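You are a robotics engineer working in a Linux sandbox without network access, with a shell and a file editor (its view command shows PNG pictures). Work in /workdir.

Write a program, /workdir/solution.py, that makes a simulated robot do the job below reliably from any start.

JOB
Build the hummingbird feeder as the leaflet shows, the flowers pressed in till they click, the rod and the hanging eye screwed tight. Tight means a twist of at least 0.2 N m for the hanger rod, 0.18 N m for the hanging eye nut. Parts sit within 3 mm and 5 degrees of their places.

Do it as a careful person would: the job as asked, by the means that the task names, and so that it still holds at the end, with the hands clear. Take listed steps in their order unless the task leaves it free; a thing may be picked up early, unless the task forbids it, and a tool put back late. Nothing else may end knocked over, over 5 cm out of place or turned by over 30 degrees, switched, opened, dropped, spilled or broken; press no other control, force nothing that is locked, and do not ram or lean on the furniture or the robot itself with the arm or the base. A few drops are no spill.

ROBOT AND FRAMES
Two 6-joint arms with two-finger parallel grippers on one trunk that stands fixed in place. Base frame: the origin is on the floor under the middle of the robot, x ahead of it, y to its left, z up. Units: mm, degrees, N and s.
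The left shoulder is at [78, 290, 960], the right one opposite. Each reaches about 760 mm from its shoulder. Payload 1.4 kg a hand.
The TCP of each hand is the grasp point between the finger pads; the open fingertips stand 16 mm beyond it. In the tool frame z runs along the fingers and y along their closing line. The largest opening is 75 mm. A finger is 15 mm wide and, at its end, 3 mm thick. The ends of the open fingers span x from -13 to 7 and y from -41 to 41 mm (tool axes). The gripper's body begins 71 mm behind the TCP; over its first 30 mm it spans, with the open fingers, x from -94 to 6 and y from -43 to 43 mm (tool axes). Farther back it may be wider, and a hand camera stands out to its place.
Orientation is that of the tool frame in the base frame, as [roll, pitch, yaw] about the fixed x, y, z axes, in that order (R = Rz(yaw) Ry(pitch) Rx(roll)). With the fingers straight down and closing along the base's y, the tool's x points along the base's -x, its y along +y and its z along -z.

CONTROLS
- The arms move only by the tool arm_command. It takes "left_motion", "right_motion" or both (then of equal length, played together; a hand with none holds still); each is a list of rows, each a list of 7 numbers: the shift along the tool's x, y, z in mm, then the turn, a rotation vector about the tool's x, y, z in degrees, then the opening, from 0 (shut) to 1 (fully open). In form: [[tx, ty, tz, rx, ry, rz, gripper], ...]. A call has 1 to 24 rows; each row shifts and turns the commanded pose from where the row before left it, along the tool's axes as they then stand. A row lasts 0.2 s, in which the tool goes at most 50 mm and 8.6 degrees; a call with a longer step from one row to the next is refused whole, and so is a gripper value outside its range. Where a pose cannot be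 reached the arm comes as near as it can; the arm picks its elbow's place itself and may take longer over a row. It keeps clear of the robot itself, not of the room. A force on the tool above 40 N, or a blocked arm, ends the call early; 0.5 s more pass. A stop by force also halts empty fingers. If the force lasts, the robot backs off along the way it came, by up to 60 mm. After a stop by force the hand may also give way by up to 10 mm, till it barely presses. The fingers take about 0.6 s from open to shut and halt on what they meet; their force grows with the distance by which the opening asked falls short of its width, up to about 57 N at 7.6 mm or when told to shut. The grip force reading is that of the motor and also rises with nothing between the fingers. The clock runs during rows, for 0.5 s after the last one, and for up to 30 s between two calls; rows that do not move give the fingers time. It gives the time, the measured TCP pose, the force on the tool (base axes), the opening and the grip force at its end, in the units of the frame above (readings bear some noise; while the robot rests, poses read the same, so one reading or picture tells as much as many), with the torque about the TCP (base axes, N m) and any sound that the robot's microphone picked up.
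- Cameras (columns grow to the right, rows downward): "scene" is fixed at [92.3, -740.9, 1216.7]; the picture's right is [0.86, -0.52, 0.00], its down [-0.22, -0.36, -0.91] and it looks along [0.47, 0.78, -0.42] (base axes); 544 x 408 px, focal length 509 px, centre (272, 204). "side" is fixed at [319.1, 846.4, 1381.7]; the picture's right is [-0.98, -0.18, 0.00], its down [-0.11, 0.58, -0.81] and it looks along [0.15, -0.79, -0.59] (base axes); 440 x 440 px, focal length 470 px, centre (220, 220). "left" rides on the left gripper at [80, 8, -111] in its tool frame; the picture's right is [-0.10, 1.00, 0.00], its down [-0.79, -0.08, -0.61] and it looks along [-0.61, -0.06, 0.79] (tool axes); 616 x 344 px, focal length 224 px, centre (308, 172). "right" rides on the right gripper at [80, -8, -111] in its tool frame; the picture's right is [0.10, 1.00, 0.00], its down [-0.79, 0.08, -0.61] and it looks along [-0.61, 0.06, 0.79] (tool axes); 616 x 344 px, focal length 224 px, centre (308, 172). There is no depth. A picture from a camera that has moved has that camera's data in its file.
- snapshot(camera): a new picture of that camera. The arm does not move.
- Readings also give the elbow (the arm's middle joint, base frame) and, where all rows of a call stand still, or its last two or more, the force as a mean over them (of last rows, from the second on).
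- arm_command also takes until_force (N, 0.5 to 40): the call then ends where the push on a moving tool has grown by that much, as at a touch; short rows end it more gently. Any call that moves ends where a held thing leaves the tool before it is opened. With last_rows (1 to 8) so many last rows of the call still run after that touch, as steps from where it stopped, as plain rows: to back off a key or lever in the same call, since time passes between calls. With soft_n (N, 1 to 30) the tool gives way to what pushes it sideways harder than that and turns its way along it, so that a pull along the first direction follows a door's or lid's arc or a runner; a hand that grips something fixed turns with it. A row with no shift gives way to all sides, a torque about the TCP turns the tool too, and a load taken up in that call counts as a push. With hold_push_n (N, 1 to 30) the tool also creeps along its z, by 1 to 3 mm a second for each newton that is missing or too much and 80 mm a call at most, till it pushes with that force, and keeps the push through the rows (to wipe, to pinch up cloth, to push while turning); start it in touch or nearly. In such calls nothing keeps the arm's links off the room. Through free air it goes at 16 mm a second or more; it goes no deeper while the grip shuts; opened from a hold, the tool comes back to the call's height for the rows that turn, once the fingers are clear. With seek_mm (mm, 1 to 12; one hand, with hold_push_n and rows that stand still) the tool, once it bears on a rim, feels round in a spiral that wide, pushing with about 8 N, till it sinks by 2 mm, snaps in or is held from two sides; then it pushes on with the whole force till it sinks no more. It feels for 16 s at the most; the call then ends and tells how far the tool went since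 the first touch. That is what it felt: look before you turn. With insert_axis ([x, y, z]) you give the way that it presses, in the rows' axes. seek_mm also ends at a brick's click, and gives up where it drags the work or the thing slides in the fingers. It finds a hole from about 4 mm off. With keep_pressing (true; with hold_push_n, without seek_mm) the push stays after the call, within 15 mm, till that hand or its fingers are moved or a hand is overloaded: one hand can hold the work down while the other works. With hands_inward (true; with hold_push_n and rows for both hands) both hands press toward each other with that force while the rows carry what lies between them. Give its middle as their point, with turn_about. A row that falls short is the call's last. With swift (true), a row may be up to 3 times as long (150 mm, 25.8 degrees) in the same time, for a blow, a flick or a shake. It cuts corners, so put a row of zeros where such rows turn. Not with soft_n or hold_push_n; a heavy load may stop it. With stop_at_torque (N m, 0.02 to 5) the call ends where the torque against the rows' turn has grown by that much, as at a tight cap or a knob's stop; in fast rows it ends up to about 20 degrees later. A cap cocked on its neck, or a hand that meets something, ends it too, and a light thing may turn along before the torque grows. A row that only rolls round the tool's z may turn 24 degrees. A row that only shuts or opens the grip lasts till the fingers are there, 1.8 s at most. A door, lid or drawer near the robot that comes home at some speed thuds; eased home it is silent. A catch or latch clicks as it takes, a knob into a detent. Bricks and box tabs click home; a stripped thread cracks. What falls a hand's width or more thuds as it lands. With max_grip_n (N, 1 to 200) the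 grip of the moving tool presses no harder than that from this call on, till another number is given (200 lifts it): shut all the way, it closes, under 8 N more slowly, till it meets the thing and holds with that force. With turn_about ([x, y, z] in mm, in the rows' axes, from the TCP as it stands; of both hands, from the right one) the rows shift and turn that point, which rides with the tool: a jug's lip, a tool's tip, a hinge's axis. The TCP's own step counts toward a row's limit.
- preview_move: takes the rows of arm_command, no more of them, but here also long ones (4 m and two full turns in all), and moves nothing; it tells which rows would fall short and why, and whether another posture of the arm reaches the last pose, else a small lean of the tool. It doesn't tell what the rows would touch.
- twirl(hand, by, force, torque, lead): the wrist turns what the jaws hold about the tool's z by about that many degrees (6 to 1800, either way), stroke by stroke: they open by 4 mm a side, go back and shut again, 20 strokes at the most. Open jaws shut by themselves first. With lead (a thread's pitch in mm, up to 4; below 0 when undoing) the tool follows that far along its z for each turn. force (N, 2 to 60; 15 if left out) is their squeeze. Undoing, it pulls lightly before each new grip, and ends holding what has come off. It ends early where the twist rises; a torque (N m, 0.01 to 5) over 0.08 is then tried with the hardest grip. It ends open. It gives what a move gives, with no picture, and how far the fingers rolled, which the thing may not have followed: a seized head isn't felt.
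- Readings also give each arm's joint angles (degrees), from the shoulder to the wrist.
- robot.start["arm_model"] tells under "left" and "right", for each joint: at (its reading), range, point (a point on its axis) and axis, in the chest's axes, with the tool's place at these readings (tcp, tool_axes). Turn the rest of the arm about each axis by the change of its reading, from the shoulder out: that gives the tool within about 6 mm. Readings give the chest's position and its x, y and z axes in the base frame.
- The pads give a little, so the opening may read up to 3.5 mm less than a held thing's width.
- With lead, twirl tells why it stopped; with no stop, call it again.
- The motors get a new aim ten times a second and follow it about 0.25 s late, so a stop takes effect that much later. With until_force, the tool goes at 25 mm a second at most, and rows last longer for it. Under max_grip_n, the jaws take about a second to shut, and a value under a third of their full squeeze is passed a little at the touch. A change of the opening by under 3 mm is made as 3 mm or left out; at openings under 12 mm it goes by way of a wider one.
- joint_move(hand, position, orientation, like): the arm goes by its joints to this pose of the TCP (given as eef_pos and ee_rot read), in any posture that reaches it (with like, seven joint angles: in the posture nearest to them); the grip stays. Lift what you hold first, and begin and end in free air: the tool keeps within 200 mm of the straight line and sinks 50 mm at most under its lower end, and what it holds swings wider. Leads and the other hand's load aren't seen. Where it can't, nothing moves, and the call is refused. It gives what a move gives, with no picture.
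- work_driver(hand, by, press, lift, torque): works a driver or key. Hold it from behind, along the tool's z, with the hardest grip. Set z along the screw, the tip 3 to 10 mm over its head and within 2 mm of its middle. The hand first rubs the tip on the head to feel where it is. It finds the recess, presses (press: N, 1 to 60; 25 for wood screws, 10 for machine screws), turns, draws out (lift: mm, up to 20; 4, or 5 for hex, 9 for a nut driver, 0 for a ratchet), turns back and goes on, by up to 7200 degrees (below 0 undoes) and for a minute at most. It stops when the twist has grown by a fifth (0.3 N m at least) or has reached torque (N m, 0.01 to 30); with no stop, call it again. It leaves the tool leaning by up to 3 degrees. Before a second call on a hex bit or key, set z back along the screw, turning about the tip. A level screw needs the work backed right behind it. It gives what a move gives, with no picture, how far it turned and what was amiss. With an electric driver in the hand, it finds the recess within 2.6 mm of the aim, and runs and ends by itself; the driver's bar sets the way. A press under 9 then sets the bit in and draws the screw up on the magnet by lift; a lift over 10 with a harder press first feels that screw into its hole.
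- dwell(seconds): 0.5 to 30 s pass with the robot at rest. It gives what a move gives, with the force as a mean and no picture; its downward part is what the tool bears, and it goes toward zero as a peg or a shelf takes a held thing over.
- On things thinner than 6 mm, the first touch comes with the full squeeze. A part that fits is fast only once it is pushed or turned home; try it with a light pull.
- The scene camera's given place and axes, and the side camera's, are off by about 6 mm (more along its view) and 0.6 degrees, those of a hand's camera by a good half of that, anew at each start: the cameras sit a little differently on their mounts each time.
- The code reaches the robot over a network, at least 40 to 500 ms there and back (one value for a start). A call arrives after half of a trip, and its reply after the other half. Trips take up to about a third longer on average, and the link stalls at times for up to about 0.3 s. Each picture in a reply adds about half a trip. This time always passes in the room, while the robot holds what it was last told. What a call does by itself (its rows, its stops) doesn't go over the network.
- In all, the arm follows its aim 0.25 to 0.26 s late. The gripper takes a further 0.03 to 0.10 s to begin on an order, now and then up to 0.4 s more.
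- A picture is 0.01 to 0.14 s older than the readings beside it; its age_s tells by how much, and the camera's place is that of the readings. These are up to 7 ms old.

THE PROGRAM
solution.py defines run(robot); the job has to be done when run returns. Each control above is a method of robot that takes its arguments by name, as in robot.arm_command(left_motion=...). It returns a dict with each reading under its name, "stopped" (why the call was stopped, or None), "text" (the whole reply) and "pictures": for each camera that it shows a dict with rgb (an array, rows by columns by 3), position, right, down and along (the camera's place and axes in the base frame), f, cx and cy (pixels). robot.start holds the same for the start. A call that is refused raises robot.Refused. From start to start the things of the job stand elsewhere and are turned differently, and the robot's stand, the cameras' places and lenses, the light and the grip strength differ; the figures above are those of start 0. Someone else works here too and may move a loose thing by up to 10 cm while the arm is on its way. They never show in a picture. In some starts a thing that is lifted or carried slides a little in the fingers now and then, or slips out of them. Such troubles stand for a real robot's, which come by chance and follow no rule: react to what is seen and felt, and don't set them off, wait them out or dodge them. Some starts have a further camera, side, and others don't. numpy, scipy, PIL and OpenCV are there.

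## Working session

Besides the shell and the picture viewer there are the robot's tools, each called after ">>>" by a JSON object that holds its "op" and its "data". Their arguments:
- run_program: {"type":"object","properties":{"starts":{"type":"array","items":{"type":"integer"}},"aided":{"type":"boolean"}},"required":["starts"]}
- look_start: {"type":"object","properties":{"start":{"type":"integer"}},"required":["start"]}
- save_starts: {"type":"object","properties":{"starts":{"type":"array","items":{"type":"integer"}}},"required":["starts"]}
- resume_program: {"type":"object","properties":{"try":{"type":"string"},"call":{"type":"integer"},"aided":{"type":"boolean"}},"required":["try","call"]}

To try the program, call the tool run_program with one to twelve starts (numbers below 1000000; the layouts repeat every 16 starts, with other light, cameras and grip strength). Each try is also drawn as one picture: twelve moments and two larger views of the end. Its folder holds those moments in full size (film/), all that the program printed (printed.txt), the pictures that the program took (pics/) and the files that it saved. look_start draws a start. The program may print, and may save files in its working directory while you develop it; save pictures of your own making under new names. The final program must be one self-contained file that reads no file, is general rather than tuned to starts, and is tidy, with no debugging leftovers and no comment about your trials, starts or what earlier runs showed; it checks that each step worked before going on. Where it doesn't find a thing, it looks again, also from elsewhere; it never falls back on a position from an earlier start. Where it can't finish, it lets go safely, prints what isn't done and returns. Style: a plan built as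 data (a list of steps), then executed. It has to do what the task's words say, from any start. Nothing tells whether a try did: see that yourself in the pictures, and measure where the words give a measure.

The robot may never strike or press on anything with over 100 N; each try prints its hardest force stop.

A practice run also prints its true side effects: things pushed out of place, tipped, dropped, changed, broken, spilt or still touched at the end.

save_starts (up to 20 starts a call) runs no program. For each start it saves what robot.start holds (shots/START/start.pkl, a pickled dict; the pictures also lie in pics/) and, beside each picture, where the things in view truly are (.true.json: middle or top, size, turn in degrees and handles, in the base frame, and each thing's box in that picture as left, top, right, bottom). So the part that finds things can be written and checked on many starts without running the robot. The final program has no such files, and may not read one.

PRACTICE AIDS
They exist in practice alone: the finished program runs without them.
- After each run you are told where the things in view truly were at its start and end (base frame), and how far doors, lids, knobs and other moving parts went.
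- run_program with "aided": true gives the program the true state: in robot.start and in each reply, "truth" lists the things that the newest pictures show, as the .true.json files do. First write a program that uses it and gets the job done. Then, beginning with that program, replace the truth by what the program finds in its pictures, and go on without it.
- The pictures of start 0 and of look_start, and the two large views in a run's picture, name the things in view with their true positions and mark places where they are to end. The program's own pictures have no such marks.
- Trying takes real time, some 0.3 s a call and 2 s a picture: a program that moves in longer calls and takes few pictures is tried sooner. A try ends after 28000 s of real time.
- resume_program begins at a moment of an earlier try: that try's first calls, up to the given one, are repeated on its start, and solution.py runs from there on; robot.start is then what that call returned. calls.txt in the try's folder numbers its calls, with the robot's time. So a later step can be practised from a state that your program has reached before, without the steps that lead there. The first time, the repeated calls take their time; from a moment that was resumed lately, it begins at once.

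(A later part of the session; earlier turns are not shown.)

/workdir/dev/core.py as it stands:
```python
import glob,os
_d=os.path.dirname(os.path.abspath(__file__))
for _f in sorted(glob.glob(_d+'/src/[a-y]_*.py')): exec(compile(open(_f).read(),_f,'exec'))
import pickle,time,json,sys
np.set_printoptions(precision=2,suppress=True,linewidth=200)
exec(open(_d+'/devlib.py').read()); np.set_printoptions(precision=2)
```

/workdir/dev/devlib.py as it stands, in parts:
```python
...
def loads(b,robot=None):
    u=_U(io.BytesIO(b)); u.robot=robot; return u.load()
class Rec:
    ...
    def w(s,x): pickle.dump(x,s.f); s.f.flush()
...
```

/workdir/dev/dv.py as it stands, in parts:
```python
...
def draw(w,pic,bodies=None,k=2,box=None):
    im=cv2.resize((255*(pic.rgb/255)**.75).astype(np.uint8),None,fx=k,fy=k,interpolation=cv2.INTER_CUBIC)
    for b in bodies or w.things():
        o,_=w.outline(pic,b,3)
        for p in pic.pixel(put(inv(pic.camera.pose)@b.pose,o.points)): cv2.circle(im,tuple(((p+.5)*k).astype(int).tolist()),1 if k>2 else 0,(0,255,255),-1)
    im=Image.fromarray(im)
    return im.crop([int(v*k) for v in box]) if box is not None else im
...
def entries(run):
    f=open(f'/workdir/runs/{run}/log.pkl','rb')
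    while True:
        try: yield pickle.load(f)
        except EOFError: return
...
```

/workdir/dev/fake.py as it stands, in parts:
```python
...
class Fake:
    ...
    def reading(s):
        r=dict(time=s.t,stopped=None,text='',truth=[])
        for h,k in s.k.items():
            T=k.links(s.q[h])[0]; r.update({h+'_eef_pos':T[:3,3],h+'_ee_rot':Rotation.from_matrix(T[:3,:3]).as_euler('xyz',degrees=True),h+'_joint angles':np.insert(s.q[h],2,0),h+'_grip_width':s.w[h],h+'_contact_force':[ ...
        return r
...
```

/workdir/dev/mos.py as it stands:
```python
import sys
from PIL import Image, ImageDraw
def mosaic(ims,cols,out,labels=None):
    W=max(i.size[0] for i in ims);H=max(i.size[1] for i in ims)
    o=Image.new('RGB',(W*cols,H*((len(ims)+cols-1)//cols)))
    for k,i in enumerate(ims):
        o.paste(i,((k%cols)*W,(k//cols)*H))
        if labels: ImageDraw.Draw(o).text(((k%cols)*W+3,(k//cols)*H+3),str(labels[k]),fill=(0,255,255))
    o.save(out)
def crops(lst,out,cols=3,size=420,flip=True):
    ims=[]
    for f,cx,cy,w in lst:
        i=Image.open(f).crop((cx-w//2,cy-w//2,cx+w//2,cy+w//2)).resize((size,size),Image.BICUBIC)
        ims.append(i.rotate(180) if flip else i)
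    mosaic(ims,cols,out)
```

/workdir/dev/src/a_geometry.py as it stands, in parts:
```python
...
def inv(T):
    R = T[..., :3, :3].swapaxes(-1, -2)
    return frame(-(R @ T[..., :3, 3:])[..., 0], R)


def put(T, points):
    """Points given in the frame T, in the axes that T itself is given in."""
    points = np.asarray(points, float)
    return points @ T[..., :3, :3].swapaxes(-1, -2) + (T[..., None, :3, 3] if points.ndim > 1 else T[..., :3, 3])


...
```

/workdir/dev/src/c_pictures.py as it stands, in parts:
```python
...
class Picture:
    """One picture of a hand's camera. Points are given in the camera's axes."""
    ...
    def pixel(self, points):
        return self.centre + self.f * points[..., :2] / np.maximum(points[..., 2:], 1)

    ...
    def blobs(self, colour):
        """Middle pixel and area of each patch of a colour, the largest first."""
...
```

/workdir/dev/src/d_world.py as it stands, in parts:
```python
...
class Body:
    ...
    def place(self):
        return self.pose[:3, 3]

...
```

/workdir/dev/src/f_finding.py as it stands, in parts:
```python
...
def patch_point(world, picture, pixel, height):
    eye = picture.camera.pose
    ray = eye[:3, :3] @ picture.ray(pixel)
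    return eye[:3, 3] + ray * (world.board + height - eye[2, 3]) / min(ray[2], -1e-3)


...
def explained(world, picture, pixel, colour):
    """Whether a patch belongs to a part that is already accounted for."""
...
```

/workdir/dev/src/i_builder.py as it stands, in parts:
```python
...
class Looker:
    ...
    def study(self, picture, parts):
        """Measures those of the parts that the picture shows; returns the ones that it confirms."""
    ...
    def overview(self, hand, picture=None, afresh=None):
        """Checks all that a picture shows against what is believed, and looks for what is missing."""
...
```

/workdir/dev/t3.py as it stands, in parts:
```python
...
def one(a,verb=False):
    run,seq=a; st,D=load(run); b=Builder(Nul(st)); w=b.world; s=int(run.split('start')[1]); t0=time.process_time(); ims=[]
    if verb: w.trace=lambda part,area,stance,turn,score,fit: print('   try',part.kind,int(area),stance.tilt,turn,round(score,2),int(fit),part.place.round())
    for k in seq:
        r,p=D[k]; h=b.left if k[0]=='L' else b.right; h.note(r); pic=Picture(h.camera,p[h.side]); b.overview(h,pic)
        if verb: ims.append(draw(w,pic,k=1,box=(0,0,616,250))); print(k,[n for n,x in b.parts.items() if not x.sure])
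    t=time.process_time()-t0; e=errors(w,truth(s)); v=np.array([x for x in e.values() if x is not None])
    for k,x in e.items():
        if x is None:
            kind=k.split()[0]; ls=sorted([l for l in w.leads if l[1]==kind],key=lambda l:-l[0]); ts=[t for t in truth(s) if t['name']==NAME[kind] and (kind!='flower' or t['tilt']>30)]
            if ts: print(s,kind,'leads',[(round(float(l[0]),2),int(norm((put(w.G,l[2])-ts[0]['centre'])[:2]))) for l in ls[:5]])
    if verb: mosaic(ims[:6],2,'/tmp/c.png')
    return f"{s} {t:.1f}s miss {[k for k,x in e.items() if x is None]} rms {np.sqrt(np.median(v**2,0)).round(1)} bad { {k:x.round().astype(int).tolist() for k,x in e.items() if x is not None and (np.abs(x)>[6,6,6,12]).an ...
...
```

>>> {"op": "run_program", "data": {"starts": [3,4], "aided": true}}

```text
start 3: the program ran to its end; ended at 403 s after 276 calls; force stops 0; side effects: none; picture: runs/013_start3/film.png
truly, at the start (base frame, mm): nectar basin middle [475.0, 63.0, 778.0], turned 177.0 degrees; feeder cover middle [448.0, 320.0, 758.0], turned -80.0 degrees; perch ring middle [468.0, -230.0, 752.0], turned -102.0 degrees; feeder rain roof middle [657.0, 137.0, 766.0], turned 72.0 degrees; ant moat cup middle [621.0, -136.0, 758.0], turned 76.0 degrees; hanger rod middle [508.0, -370.0, 813.0], turned -90.0 degrees; hanging eye nut middle [375.0, -401.0, 756.0], turned 124.0 degrees; flower port middle [355.0, 175.0, 743.0], turned -131.0 degrees; flower port middle [380.0, -62.0, 756.0], turned 59.0 degrees; flower port middle [468.0, 200.0, 756.0], turned -90.0 degrees; flower port middle [675.0, 1.0, 756.0], turned -12.0 degrees; feeder parts board middle [538.0, 20.0, 744.0], turned -90.0 degrees
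truly, at the end (base frame, mm): nectar basin middle [473.0, 64.0, 778.0], turned 177.0 degrees; feeder cover middle [473.0, 64.0, 787.0], turned -107.0 degrees; perch ring middle [473.0, 66.0, 802.0], turned -17.0 degrees; feeder rain roof middle [657.0, 137.0, 766.0], turned 72.0 degrees; ant moat cup middle [621.0, -136.0, 758.0], turned 76.0 degrees; hanger rod middle [502.0, 175.0, 773.0], turned 70.0 degrees; hanging eye nut middle [375.0, -401.0, 756.0], turned 124.0 degrees; flower port middle [355.0, 175.0, 743.0], turned -131.0 degrees; flower port middle [380.0, -62.0, 756.0], turned 59.0 degrees; flower port middle [515.0, 51.0, 786.0], turned -137.0 degrees; flower port middle [675.0, 1.0, 756.0], turned -12.0 degrees; feeder parts board middle [538.0, 20.0, 744.0], turned -90.0 degrees

start 4: the program ran to its end; ended at 228 s after 167 calls; force stops 0; side effects: none; picture: runs/013_start4/film.png
truly, at the start (base frame, mm): nectar basin middle [478.0, 170.0, 778.0], turned -90.0 degrees; feeder cover middle [448.0, 470.0, 758.0], turned -80.0 degrees; perch ring middle [430.0, -46.0, 752.0], turned -19.0 degrees; feeder rain roof middle [660.0, 364.0, 766.0], turned 128.0 degrees; ant moat cup middle [620.0, 45.0, 758.0], turned 103.0 degrees; hanger rod middle [508.0, -220.0, 813.0], turned -90.0 degrees; hanging eye nut middle [536.0, -270.0, 747.0], turned 136.0 degrees; flower port middle [635.0, 189.0, 756.0], turned 5.0 degrees; flower port middle [358.0, 98.0, 747.0], turned 104.0 degrees; flower port middle [377.0, 278.0, 756.0], turned -4.0 degrees; flower port middle [468.0, 290.0, 756.0], turned -90.0 degrees
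truly, at the end (base frame, mm): nectar basin middle [482.0, 171.0, 778.0], turned -90.0 degrees; feeder cover middle [482.0, 172.0, 787.0], turned -116.0 degrees; perch ring middle [483.0, 173.0, 791.0], turned -26.0 degrees; feeder rain roof middle [660.0, 364.0, 766.0], turned 128.0 degrees; ant moat cup middle [620.0, 45.0, 758.0], turned 103.0 degrees; hanger rod middle [508.0, -220.0, 813.0], turned -90.0 degrees; hanging eye nut middle [536.0, -270.0, 747.0], turned 136.0 degrees; flower port middle [635.0, 189.0, 756.0], turned 5.0 degrees; flower port middle [358.0, 98.0, 747.0], turned 104.0 degrees; flower port middle [377.0, 278.0, 756.0], turned -4.0 degrees; flower port middle [468.0, 290.0, 756.0], turned -90.0 degrees; feeder parts board middle [538.0, 170.0, 744.0], turned -90.0 degrees
```

```bash
cd /workdir/runs; cut -c1-250 013_start4/log.txt | tail -n +2
```

```text
[8 14] CHECKPOINT survey
[8 14] cover left cost 0.1 pitch 0
[17 27] took 25.1 33.1 [-0.8  0.1 27.1]
[24 36]     aim 3.4 [4.1, 5.8, -0.8]
[31 46]     aim 2.9 [-2.2, -0.8, 0.7]
[38 55]     aim 3.3 [-0.6, -0.3, 0.2]
[45 62]     aim 1.4 [-0.1, 0.4, 0.1]
[46 65]     dipped -4.0 [-1.2, 0.2, 0.0]
[47 66]     lower 21.6 [-0.2, -0.2, 0.5]
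[48 68]     lower 18.2 [1.9, -0.8, 5.6]
[49 70]     lower 18.0 [1.9, -0.4, 7.3]
[52 71]     aim 4.5 [2.4, 0.9, -0.8]
[59 79]     aim 3.9 [0.5, -0.7, -0.3]
[66 87]     aim 4.3 [1.0, 0.3, -0.4]
[72 94]     aim 4.3 [1.1, -0.1, -0.4]
[73 96]     dipped -5.0 [-0.9, 0.1, -0.1]
[74 98]     lower 4.3 [-0.8, -0.3, 0.3]
[75 99]     lower 0.2 [-0.3, -0.1, 0.2]
[76 99] lowered [1.7, -0.2, 29.2, 0.6, -25.9] basin [481, 170, 778] yaw -90 tilt 0 | cover [1, 0, 44] yaw -116 tilt 1
[81 103] released [['cover'], ['cover']] [1.0, -0.9, 29.1, 0.7, -25.4] basin [481, 170, 778] yaw -90 tilt 0 | cover [1, 0, 43] yaw -116 tilt 0
[81 103] CHECKPOINT cover
[81 103] ring left cost 3.1 pitch 15
[90 122] took 36.1 27.8 [ 2.9  0.1 20.8]
[96 129]     aim 4.4 [1.0, -3.0, -0.7]
[99 131]     aim 5.1 [0.3, -0.1, -0.1]
[100 133]     dipped -1.0 [-1.7, 0.4, 0.5]
[104 136]     aim 5.9 [0.3, -3.2, -0.4]
[111 145]     aim 5.8 [0.4, 1.4, 0.0]
[115 148]     aim 6.2 [-0.5, 0.3, 0.2]
[122 157]     aim 6.5 [-0.7, -0.2, 0.2]
[123 159]     dipped -4.2 [-1.9, 0.6, -0.1]
[124 161]     lower 6.4 [0.2, -0.4, 1.2]
[125 163]     lower 0.4 [-0.3, 0.1, 1.1]
[126 163] lowered [1.8, 0.7, 38.4, 0.2, -24.7] basin [482, 171, 778] yaw -90 tilt 0 | ring [1, 2, 47] yaw -26 tilt 0
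[131 166] released [['cover', 'ring'], ['cover', 'ring']] [1.8, -0.7, 39.3, 0.4, -23.9] basin [482, 171, 778] yaw -90 tilt 0 | ring [1, 2, 47] yaw -26 tilt 0
[131 166] CHECKPOINT ring
[167 227] Traceback (most recent call last):
  File "solution.py", line 1554, in run
    h,g=put_on(R,b,'flower 1',0); R.mark('flower'); f=b.parts['flower 1']
        ~~~~~~^^^^^^^^^^^^^^^^^^
  File "solution.py", line 1529, in put_on
    if p.shape.radius<30 or not p.sure: b.locate(p)
                                        ~~~~~~~~^^^
  File "solution.py", line 1330, in locate
    raise Trouble('the %s is nowhere to be seen' % part.kind)
<run_path>.Trouble: the flower is nowhere to be seen
```

```bash
cd /workdir/runs; cut -c1-250 013_start3/log.txt | tail -n +3 | awk '{ if ($3=="aim") printf("aim %s%s%s%s; ", $4,$5,$6,$7); else print }' | cut -c1-420
```

```text
[8 13] cover left cost 0.1 pitch 8
[16 27] took 25.1 33.4 [ 1.9 -0.1 29.8]
aim 1.0[2.1,-0.4,-0.7]; aim 1.8[1.1,0.2,-0.3]; aim 4.8[-0.4,0.6,0.2]; aim 6.4[-0.2,0.3,0.1]; [45 69]     dipped -5.9 [-2.3, 1.3, -0.7]
[46 71]     lower 20.2 [3.8, -2.2, -0.2]
[47 73]     lower 13.3 [-0.1, 0.2, 0.2]
[48 74]     lower 4.9 [-0.1, -0.3, 0.4]
[49 76]     lower 0.1 [-0.0, -0.4, 2.2]
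[50 76] lowered [1.9, -0.6, 29.1, 0.2, -15.0] basin [476, 63, 778] yaw 177 tilt 0 | cover [0, -1, 44] yaw -106 tilt 1
[55 80] released [['cover'], ['cover']] [1.6, -0.6, 29.0, 0.1, -15.1] basin [476, 63, 778] yaw 177 tilt 0 | cover [0, -1, 43] yaw -106 tilt 0
[55 80] CHECKPOINT cover
[55 80] ring right cost 3.8 pitch 23
[63 95] took 37.2 26.2 [ 2.1 -0.  20.6]
aim 4.2[2.4,2.9,-1.1]; aim 6.8[-0.1,-1.0,0.2]; aim 8.6[0.9,0.6,-0.3]; aim 14.5[-2.3,-2.2,0.9]; [92 140]     dipped -0.7 [-1.0, -0.8, 2.4]
aim 0.5[-1.7,0.6,0.3]; aim 0.7[-0.5,-0.4,0.2]; aim 10.8[-0.4,1.0,-0.1]; aim 19.6[-1.3,-1.3,0.5]; [116 171]     dipped -5.4 [-2.0, -1.2, 0.2]
[117 173]     lower 3.4 [3.5, 3.2, -0.0]
[118 175]     lower 3.5 [3.5, 3.1, 1.1]
aim -0.8[-0.0,0.1,-0.0]; [124 182]     dipped -3.3 [-3.0, -2.8, 1.8]
[125 182] lowered [1.2, -1.7, 38.5, 0.8, 74.0] basin [476, 63, 778] yaw 177 tilt 0 | ring [1, -2, 48] yaw -16 tilt 1
[130 186] released [['cover', 'ring'], ['cover', 'ring']] [1.3, -1.2, 39.4, 0.2, 74.0] basin [476, 63, 778] yaw 177 tilt 0 | ring [0, -1, 47] yaw -17 tilt 0
[130 186] CHECKPOINT ring
[133 194] flower 1 left cost 3.1 pitch 15
[141 209] took 28.9 14.5 [ 4.8  0.  29.9]
aim 0.3[2.0,-2.4,-1.1]; aim -4.2[-1.9,0.7,0.8]; aim -5.3[-0.9,1.4,0.5]; aim -5.5[-2.0,1.3,0.9]; [170 253]     dipped -5.3 [-0.0, 0.1, -0.6]
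[171 255]     lower 3.5 [-4.6, 2.2, 0.4]
[172 255] lowered [41.9, -11.3, 30.5, 0.3, -46.5] basin [473, 64, 778] yaw 177 tilt 0 | flower [42, -13, 43] yaw -138 tilt 2
[177 259] released [['ring', 'cover', 'flower'], ['ring', 'cover', 'basin', 'flower']] [42.9, -11.9, 31.9, 2.1, -47.4] basin [473, 64, 778] yaw 177 tilt 0 | flower [42, -13, 43] yaw -138 tilt 0
[177 259] CHECKPOINT flower
[183 271] touch pitch 10 [ 0.5 -0.1  0.3] [ 0.3 -0.   0.7]
[184 272] press 5 tip [ 0.2  1.1 -1.5] F [ 2.9 -1.5  6.2] lag [0.13, 1.96, 0.07, 0.52, 0.13, 0.04] dq [-0.13, -0.21, 0.82, -0.55, -0.06, -0.06] [0.02, 0.04, -0.01]
[185 274] press 10 tip [-0.5  1.4 -2.9] F [-1.3  0.5  8.8] lag [0.13, 3.66, 0.74, 0.64, 0.3, 0.02] dq [-0.13, -0.15, 1.05, -0.67, -0.11, -0.06] [0.01, 0.0, 0.03]
[186 276] press 15 tip [-0.6  1.7 -4.4] F [ 0.1  0.3 12.3] lag [0.15, 5.12, 1.85, 0.51, 0.38, 0.0] dq [-0.15, 0.13, 0.84, -0.57, -0.08, -0.07] [0.01, 0.04, -0.04]
[187 277] press 20 tip [-1.9  0.4 -6. ] F [-0.2  0.5 16.9] lag [-0.07, 6.68, 2.74, 0.42, 0.38, -0.13] dq [0.07, 0.32, 0.84, -0.56, 0.04, 0.04] [0.0, 0.09, 0.0]
[188 279] press 25 tip [-2.3  0.9 -7.8] F [-1.6  0.8 20.9] lag [-0.01, 7.86, 4.33, -0.18, 0.32, -0.02] dq [0.01, 0.89, 0.14, -0.04, -0.08, -0.04] [0.05, 0.04, 0.02]
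[189 281] SOUND heard: snap
[189 281] press 30 tip [ -3.6   1.5 -11.2] F [-1.   0.3 25.7] lag [-0.05, 9.32, 5.0, -0.33, 0.36, -0.03] dq [0.05, 1.18, 0.34, -0.13, 0.02, -0.07] [0.04, 0.1, -0.02]
[189 281] ['stopped', 'text', 'time', 'chest position', 'chest axes', 'heard', 'truth', 'pictures'] ['left_eef_pos', 'left_ee_rot', 'left_contact_force', 'left_mean force', 'left_ft_torque', 'left_grip_width', 'left_finger_force', 'left_joint angles'
[193 283] pressed [42.9, -11.8, 31.3, 2.2, -46.6] basin [473, 64, 778] yaw 177 tilt 0 | flower [42, -13, 42] yaw -137 tilt 0
[193 283] CHECKPOINT pressed
[195 287] rod right cost 0.9 pitch 23
[205 304] took 22.9 34.6 [25.9  0.4 76.1]
aim 3.9[-3.5,1.8,0.4]; aim 8.4[2.6,1.0,-0.7]; aim 32.1[-2.3,-1.7,0.6]; aim 52.9[-4.9,-4.3,1.2]; [235 349]     dipped -1.1 [1.2, 1.8, 6.1]
aim -3.9[0.4,-1.7,0.3]; aim -1.6[-5.3,-4.6,2.0]; aim 11.2[-3.6,-2.8,1.2]; aim 1.0[0.5,0.0,-0.1]; [262 386]     dipped -9.0 [-2.0, -1.4, -0.6]
[263 386] lowered [-2.1, -1.7, 59.0, 6.4, 42.8] basin [473, 64, 778] yaw 177 tilt 0 | rod [-5, -5, 136] yaw -47 tilt 11
[263 386] CHECKPOINT rod
[265 386] [-1.6, -1.6, 59.1, 6.3, 42.8]
[265 386] sweep 45.0 -52.5
[269 391] stroke 52.5 [18.1, 5.8, 63.3, 4.1, -9.3] F [-2.9 -3.6 -0.8] [0.04, -0.06, 0.02] lag [0.4, 0.5, 1.4, 0.1, 0.6, 0.8] basin [473, 64, 778] yaw 177 tilt 0 | cover [0, 0, 43] yaw -107 tilt 0 | rod [1, 4, 138] yaw -99 tilt 2
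[271 395] open rod [0, 8, 138] yaw -97 tilt 1
[275 398] back [18.0, 5.8, 63.3, 4.2, -9.4] rod [29, 111, 29] yaw 70 tilt 113
[276 402] Traceback (most recent call last):
  File "solution.py", line 1561, in run
    b.let_go(h,b.basin,9); say('open',R.true('rod')); swing(h,C,tool,e,a,18); b.measure(h,rod); say('back',rel(b,rod),R.true('rod')); b.grasp(h,rod,30); at=a
                                                                                                                                      ~~~~~~~^^^^^^^^^^
  File "solution.py", line 1386, in grasp
    raise Trouble('the fingers missed the %s' % part.kind)
<run_path>.Trouble: the fingers missed the rod
```

```bash
cd /workdir/dev; export OMP_NUM_THREADS=1
cat >> dv.py <<'E'
def snaps(run):
    for e in entries(run):
        if e[0]=='snapshot' and e[4] is not None:
            b=loads(e[4]); h=getattr(b,e[2]['camera']); yield e[1],b,h,Picture(h.camera,e[3]['pictures'][h.side])
def snap(run,n):
    for e in entries(run):
        if e[0]=='snapshot' and e[4] is not None and e[1]>=n:
            b=loads(e[4]); h=getattr(b,e[2]['camera']); return b,h,Picture(h.camera,e[3]['pictures'][h.side])
def crop(w,pic,point,r,k,bodies=None):
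    u=pic.pixel(put(inv(pic.camera.pose),point)); return draw(w,pic,bodies,k=k,box=(*(u-r),*(u+r)))
E
rm -f /tmp/c.png; cat > /tmp/a.py <<'E'
from dv import *
ims=[]
b,h,pic=snap('013_start4',132); w=b.world; f=b.parts['flower 1']; print(f.place,f.sure)
w.trace=lambda part,area,stance,turn,score,d: print('   try',part.kind,int(area),stance.tilt,turn,round(score,2),int(d),part.place.round())
print([(patch_point(w,pic,px,15).round().tolist(),int(a),explained(w,pic,px,'yellow')) for px,a in pic.blobs('yellow')[:4]])
ims.append(crop(w,pic,f.place,55,3)); b.overview(h,pic,afresh=f); print(f.sure)
for n in (175,176,192,193):
    b,h,pic=snap('013_start3',n); f=b.parts['flower 1']; b.study(pic,[b.parts['cover'],f]); ims.append(crop(b.world,pic,put(f.pose,(0,0,12)),28,6,[f] if n==193 else [b.parts['rod']]))
for n in (262,264,265):
    b,h,pic=snap('013_start3',n); f=b.parts['rod']; ims.append(crop(b.world,pic,put(f.pose,(0,0,10)),42,4,[f]))
mosaic(ims,4,'/tmp/c.png')
E
python3 - < /tmp/a.py
```

```text
[354.52 105.3  740.8 ] True
[([470.0, 303.0, 759.0], 1432, True), ([350.0, 102.0, 759.0], 374, True), ([644.0, 198.0, 759.0], 305, True), ([522.0, 154.0, 759.0], 137, False)]
False
```

View /tmp/c.png

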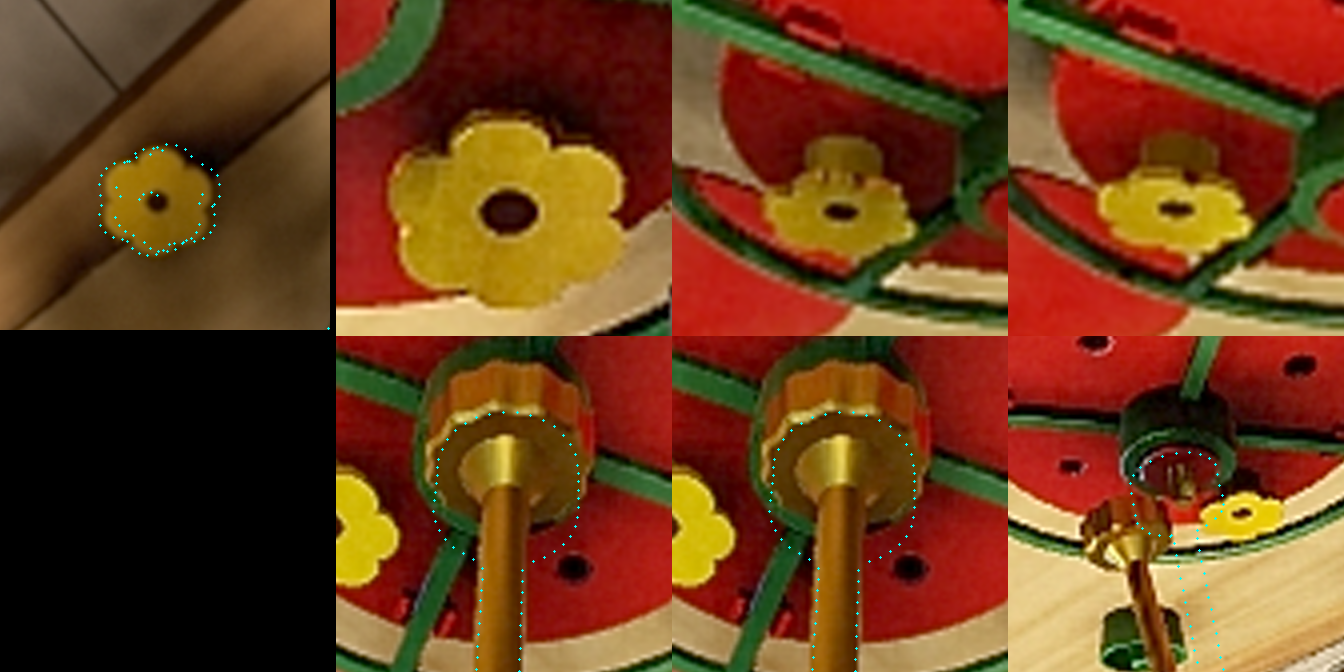

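```bash
cd /workdir/dev; wc -l src/*; cat mk.sh
```

```text
  150 src/a_geometry.py
  144 src/b_shapes.py
  133 src/c_pictures.py
  209 src/d_world.py
  128 src/e_arm.py
  147 src/f_finding.py
  221 src/g_hand.py
   72 src/h_grasps.py
  136 src/i_builder.py
  116 src/j_fitting.py
   22 src/k_screwing.py
 1478 total
#!/bin/bash
cd /workdir/dev; cat src/[a-y]_*.py devlib.py $1 > ../solution.py; python3 -c "import ast;ast.parse(open('/workdir/solution.py').read())"
```

```bash
cd /workdir/dev; cat src/a_geometry.py src/b_shapes.py
```

```text
"""Builds the hummingbird feeder.

The hand cameras find the parts by fitting their outlines. Every fit also feeds one Kalman filter that
learns where the arms, the cameras and the parts truly are. The plan at the end lists the steps.
Lengths are in mm, angles in degrees; a pose is a 4 x 4 matrix.
"""
from collections import namedtuple
from functools import cached_property

import cv2
import numpy as np
from scipy.optimize import lsq_linear
from scipy.spatial import ConvexHull
from scipy.spatial.transform import Rotation

cv2.setNumThreads(1)
UP = np.array([0.0, 0.0, 1.0])


# ---------------------------------------------------------------- geometry

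def norm(v):
    return np.linalg.norm(v, axis=-1)


def unit(v):
    return v / (norm(v)[..., None] + 1e-12)


def ramp(x, low, high):
    return np.clip((x - low) / (high - low), 0, 1)


def rot(vector):
    vector = np.array(vector, float)
    return Rotation.from_rotvec(vector.reshape(-1, 3), degrees=True).as_matrix().reshape(vector.shape + (3,))


def turn_of(R):
    return Rotation.from_matrix(R.reshape(-1, 3, 3)).as_rotvec(degrees=True).reshape(R.shape[:-1])


def nearest_rotation(columns):
    u, _, vt = np.linalg.svd(np.array(columns, float).T)
    return u @ vt


def frame(p=(0, 0, 0), R=np.eye(3)):
    p, R = np.asarray(p, float), np.asarray(R, float)
    T = np.zeros(np.broadcast_shapes(p.shape[:-1], R.shape[:-2]) + (4, 4))
    T[..., :3, :3], T[..., :3, 3], T[..., 3, 3] = R, p, 1
    return T


def spin(angle):
    return frame(R=rot(np.multiply.outer(angle, UP)))


def inv(T):
    R = T[..., :3, :3].swapaxes(-1, -2)
    return frame(-(R @ T[..., :3, 3:])[..., 0], R)


def put(T, points):
    """Points given in the frame T, in the axes that T itself is given in."""
    points = np.asarray(points, float)
    return points @ T[..., :3, :3].swapaxes(-1, -2) + (T[..., None, :3, 3] if points.ndim > 1 else T[..., :3, 3])


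def gap(A, B):
    """Shift and turn from pose A to pose B."""
    return np.concatenate([B[..., :3, 3] - A[..., :3, 3], turn_of(B[..., :3, :3] @ A[..., :3, :3].swapaxes(-1, -2))], -1)


def moved(T, step):
    return frame(T[..., :3, 3] + step[..., :3], rot(step[..., 3:]) @ T[..., :3, :3])


def raised(T, height):
    return frame(np.multiply.outer(height, UP)) @ T


def lever(arm):
    """Carries a small shift and turn over to a point that lies arm further on."""
    M = np.eye(6)
    M[:3, 3:] = np.radians(np.cross(np.eye(3), arm)).T
    return M


def angle(a, b):
    return np.degrees(np.arccos(np.clip((unit(a) * unit(b)).sum(-1), -1, 1)))


def heading(v):
    return np.degrees(np.arctan2(v[..., 1], v[..., 0]))


def around(angles):
    a = np.radians(angles)
    return np.stack([np.cos(a), np.sin(a), 0 * a], -1)


def circle(radius, centre, count):
    """Points of a level circle, with their tangents and outward directions."""
    out = around(np.arange(count) * 360 / count)
    return radius * out + centre, np.cross(UP, out), out


def line(a, b, step):
    a, b = np.array(a, float), np.array(b, float)
    count = int(norm(b - a) / step) + 1
    return a + np.outer((np.arange(count) + 0.5) / count, b - a), np.tile(unit(b - a), (count, 1))


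def hidden(profile, eye, points, through=False):
    """Whether a solid turned about z lies between the eye and each point (through: anywhere on that ray)."""
    a = np.asarray(profile, float)
    dr, dz = (np.roll(a, -1, 0) - a).T
    dz = np.where(np.abs(dz) < 1e-3, 1e-3, dz)
    d = points - eye
    r0, r1 = a[:, 0] + dr / dz * (eye[2] - a[:, 1]), dr / dz * d[:, 2:]
    A = (d[:, :2] ** 2).sum(1)[:, None] - r1 ** 2
    B = (d[:, :2] @ eye[:2])[:, None] - r0 * r1
    D = B * B - A * (eye[:2] @ eye[:2] - r0 ** 2)
    root, A = np.sqrt(np.maximum(D, 0)), np.where(np.abs(A) < 1e-9, 1e-9, A)
    end = np.inf if through else 1 - 1.5 / norm(d)[:, None]
    hit = np.zeros(len(points), bool)
    for t in ((-B - root) / A, (root - B) / A):
        along = (eye[2] + t * d[:, 2:] - a[:, 1]) / dz
        hit |= ((D > 0) & (along >= 0) & (along <= 1) & (t > 0) & (t < end)).any(1)
    return hit


class Block:
    """A convex piece of the gripper."""

    def __init__(self, *sections):
        self.corners = np.array([(x, y, z) for z, xs, ys in sections for x in xs for y in ys], float)
        self.planes = np.unique(ConvexHull(self.corners).equations.round(6), axis=0)

    def distance(self, points):
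        return (points @ self.planes[:, :3].T + self.planes[:, 3]).max(-1)

    def hides(self, eye, points, margin):
        outside = self.planes[:, :3] @ eye + self.planes[:, 3] - margin
        if outside.max() < 0:
            return np.zeros(len(points), bool)
        closing = (points - eye) @ self.planes[:, :3].T
        t = -outside / np.where(np.abs(closing) < 1e-9, 1e-9, closing)
        return np.where(closing < 0, t, 0).max(1) < np.where(closing < 0, 1, np.minimum(t, 1)).min(1)


# ---------------------------------------------------------------- shapes

FINGER = [Block((16, (6.4, -5.5), (0, 2.7)), (-12, (6.5, -29.5), (0, 7.5))),
          Block((-12, (6.5, -29.5), (0, 7.5)), (-32, (7, -50), (0, 16))),
          Block((-32, (7, -50), (0, 16)), (-50, (7, -92), (0, 25)), (-70, (7, -100), (0, 25)))]
PALM = [Block((-68, (6, -94), (-50, 50)), (-101, (6, -94), (-45, 45))),
        Block((-101, (-10, -95), (-36, 36)), (-270, (10, -95), (-50, 50))),
        Block((-104, (70, 104), (-26, 26)), (-118, (-10, 106), (-26, 26)), (-138, (70, 104), (-26, 26)))]
FINGER_EDGES = [([(6.3, 2.8, 14.9), (6.4, 4.7, 4), (6.5, 7.5, -12), (6.9, 12.4, -24.6)], (0.3, 1, 0)),
                ([(-6.1, 0.2, 13.8), (-17.6, 0.2, 0.5), (-36.4, 1.4, -20.1)], (-0.3, -1, 0)),
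                ([(5.1, 0.3, 15.6), (-6, 0.3, 15.6)], (0, -1, 0.3)),
                ([(5.8, 0.3, 15), (6.5, 2.2, 15.1)], (1, 0, 1))]
TIP = 16.0
BOARD = 9.0
PORT_RADIUS = 44.0
STEM = [(0, 0), (3.5, 0), (3.5, 11), (8, 11), (8, 21), (0, 21)]


def skin(profile):
    """The contour of a turned solid, whose profile runs anticlockwise in (r, z)."""
    a = np.asarray(profile, float)
    run = np.roll(a, -1, 0) - a
    normal = unit(run[:, ::-1] * (1, -1))

    def contour(eye, step):
        found = []
        for (r, z), along, n, before in zip(a, run, normal, np.roll(normal, 1, 0)):
            if r > 0.5 and before[0] * n[1] - before[1] * n[0] > 0:
                P, T, out = circle(r, z * UP, max(10, int(6.3 * r / step)))
                sight = np.c_[((eye - P) * out).sum(1), (eye - P)[:, 2]]
                keep = (sight @ before > 0) != (sight @ n > 0)
                found.append((P[keep], T[keep], out[keep] * (before + n)[0] + UP * (before + n)[1]))
            if n[0] > 0.05 and norm(along) > 0.7 * step:
                c = (r * n[0] - n[1] * (eye[2] - z)) / (n[0] * norm(eye[:2]) + 1e-6)
                for side in (1, -1) if abs(c) < 1 else ():
                    out = around(heading(eye) + side * np.degrees(np.arccos(c)))
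                    P, T = line(r * out + z * UP, (r + along[0]) * out + (z + along[1]) * UP, step)
                    found.append((P, T, np.tile(n[0] * out + n[1] * UP, (len(P), 1))))
        P, T, O = map(np.concatenate, zip(*found))
        keep = ~hidden(a, eye, P + 0.3 * O, through=True)
        return P[keep], T[keep], O[keep]
    return contour


def rim(radius, centre, hole=False):
    """A circular edge that shows from above."""
    def contour(eye, step):
        P, T, O = circle(radius, np.array(centre, float), max(10, int(6.3 * radius / step)))
        keep = np.full(len(P), eye[2] - centre[2] > 0.25 * norm(eye))
        return P[keep], T[keep], O[keep] * (-1 if hole else 1)
    return contour


def wire(radius, path):
    """Both sides of a round bar along path(step)."""
    def contour(eye, step):
        P, T = path(step)[:2]
        out = unit(np.cross(T, eye - P))
        return np.r_[P + radius * out, P - radius * out], np.r_[T, T], np.r_[out, -out]
    return contour


def petals(eye, step):
    """The flower's outline: its petals and, seen from the side, its stem."""
    found = []
    for way in around(np.arange(6) * 60.0):
        P, T, O = circle(7.0, 9.3 * way + (0, 0, 22.8), max(14, int(50 / step)))
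        P[:, 2] -= 1.6 * ((O @ eye > 0) == (eye[2] > 22))
        found.append([x[O @ way > 0.35] for x in (P, T, O)])
    if eye[2] < 0.75 * norm(eye):
        P, T, O = skin(STEM)(eye, step)
        clear = ~hidden([(0, 21), (16, 21), (16, 23), (0, 23)], eye, P + O, through=True)
        found.append((P[clear], T[clear], O[clear]))
    P, T, O = map(np.concatenate, zip(*found))
    keep = ~hidden(STEM, eye, P + O, through=True)
    return P[keep], T[keep], O[keep]


def eye_loop(step):
    P, T, _ = circle(11.0, 0, max(16, int(70 / step)))
    keep = P[:, 1] > -7
    return P[keep][:, [0, 2, 1]] + (0, 0, 26.4), T[keep][:, [0, 2, 1]]


def finger_contours(width):
    def contour(eye, step):
        found = []
        for side in (1, -1):
            for path, out in FINGER_EDGES:
                path = (np.array(path) + (0, width / 2, 0)) * (1, side, 1)
                for a, b in zip(path, path[1:]):
                    P, T = line(a, b, step / 2)
                    found.append((P, T, np.tile(np.multiply(out, (1, side, 1)), (len(P), 1))))
        return map(np.concatenate, zip(*found))
    return [('dark', contour)]


class Shape:
    """A part in its own frame (origin under its middle, z along its axis), as measured in pictures.

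    solid is its turned body, bars are (radius, path) besides, contours are (look of the edge, contour),
    symmetry is the turn about z after which it looks the same (0: any turn).
    """

    def __init__(self, colour, solid, contours, bars=(), symmetry=0):
        self.colour, self.solid, self.symmetry = colour, np.array(solid, float), symmetry
        self.contours = list(contours) + [(colour, wire(*bar)) for bar in bars]
        cloud = [circle(r, z * UP, int(1.1 * r) + 4)[0] for a, b in zip(solid, solid[1:]) for r, z in (a, *line(a, b, 7)[0])]
        self.cloud = np.concatenate(cloud + [path(5)[0] + r * way for r, path in bars for way in (UP, -UP)])
        self.radius, self.height = norm(self.cloud[:, :2]).max(), self.cloud[:, 2].max()
        self.middle, self.size = self.height / 2 * UP, np.hypot(self.radius, self.height / 2)


def make_shapes():
    basin = [(0, 0), (53.4, 0), (64.2, 33.6), (61, 33.6), (52, 3), (9, 3), (7.5, 36), (3.3, 36), (3.3, 67), (0, 68)]
    cover = [(0, 0), (67.5, 0), (67.5, 9), (12.8, 9), (12.8, 27.8), (0, 27.8)]
    hub = [(13.6, 0), (18.6, 0), (18.6, 15.5), (13.6, 15.5)]
    flower = STEM[:-1] + [(15, 21), (15, 23), (0, 23)]
    rod = [(0, 0.5), (14.2, 0.5), (14.2, 12), (8, 12), (3.8, 20), (3.8, 72.5), (11.7, 76.8), (11.7, 79.6), (2.8, 79.6),
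           (2.7, 138), (0, 138.5)]
    roof = [(0, 0), (74.2, 0), (74.2, 2), (13.4, 24.7), (13.4, 43.2), (0, 43.2)]
    cup = [(0, 0), (23.7, 0), (26.7, 23.7), (8, 23.7), (8, 27.7), (0, 27.7)]
    nut = [(0, 0), (7.2, 0), (7.2, 4.2), (13.1, 4.2), (13.1, 11.8), (0, 11.8)]
    spokes = [(3.0, lambda step, way=way: line(22 * way + 2.4 * UP, 78 * way + 2.4 * UP, 1.5 * step))
              for way in around(45.0 + 90 * np.arange(4))]
    ports = [('lit', rim(4.1, PORT_RADIUS * way + 9 * UP, hole=True)) for way in around(90.0 * np.arange(4))]
    return {
        'basin': Shape('white', basin, [('white', rim(64.2, (0, 0, 33.6))), ('any', skin([(0, 0), (53.4, 0), (64.2, 33.6), (0, 33.6)])),
                                        ('brass', wire(3.3, lambda step: line((0, 0, 40), (0, 0, 66), step / 2)))]),
        'cover': Shape('red', cover, [('red', skin(cover)), ('any', rim(4.4, (0, 0, 27.8), hole=True))] + ports, symmetry=90),
        'ring': Shape('green', hub, [('green', skin(hub)), ('any', rim(13.4, (0, 0, 15.5), hole=True))],
                      spokes + [(3.3, lambda step: circle(84.7, 2.8 * UP, int(350 / step)))], symmetry=90),
        'flower': Shape('yellow', flower, [('yellow', petals), ('yellow', rim(3.5, (0, 0, 21.6), hole=True))], symmetry=60),
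        'rod': Shape('brass', rod, [('brass', skin(rod))]),
        'roof': Shape('red', roof, [('red', skin(roof)), ('any', rim(3.2, (0, 0, 43.2), hole=True))]),
        'cup': Shape('green', cup, [('green', skin(cup)), ('any', rim(23.7, (0, 0, 23.7), hole=True)),
                                    ('any', rim(8, (0, 0, 27.7))), ('any', rim(3.3, (0, 0, 27.7), hole=True))]),
        'nut': Shape('brass', nut, [('brass', skin(nut))], [(1.7, eye_loop)], symmetry=180),
    }


SHAPES = make_shapes()
```

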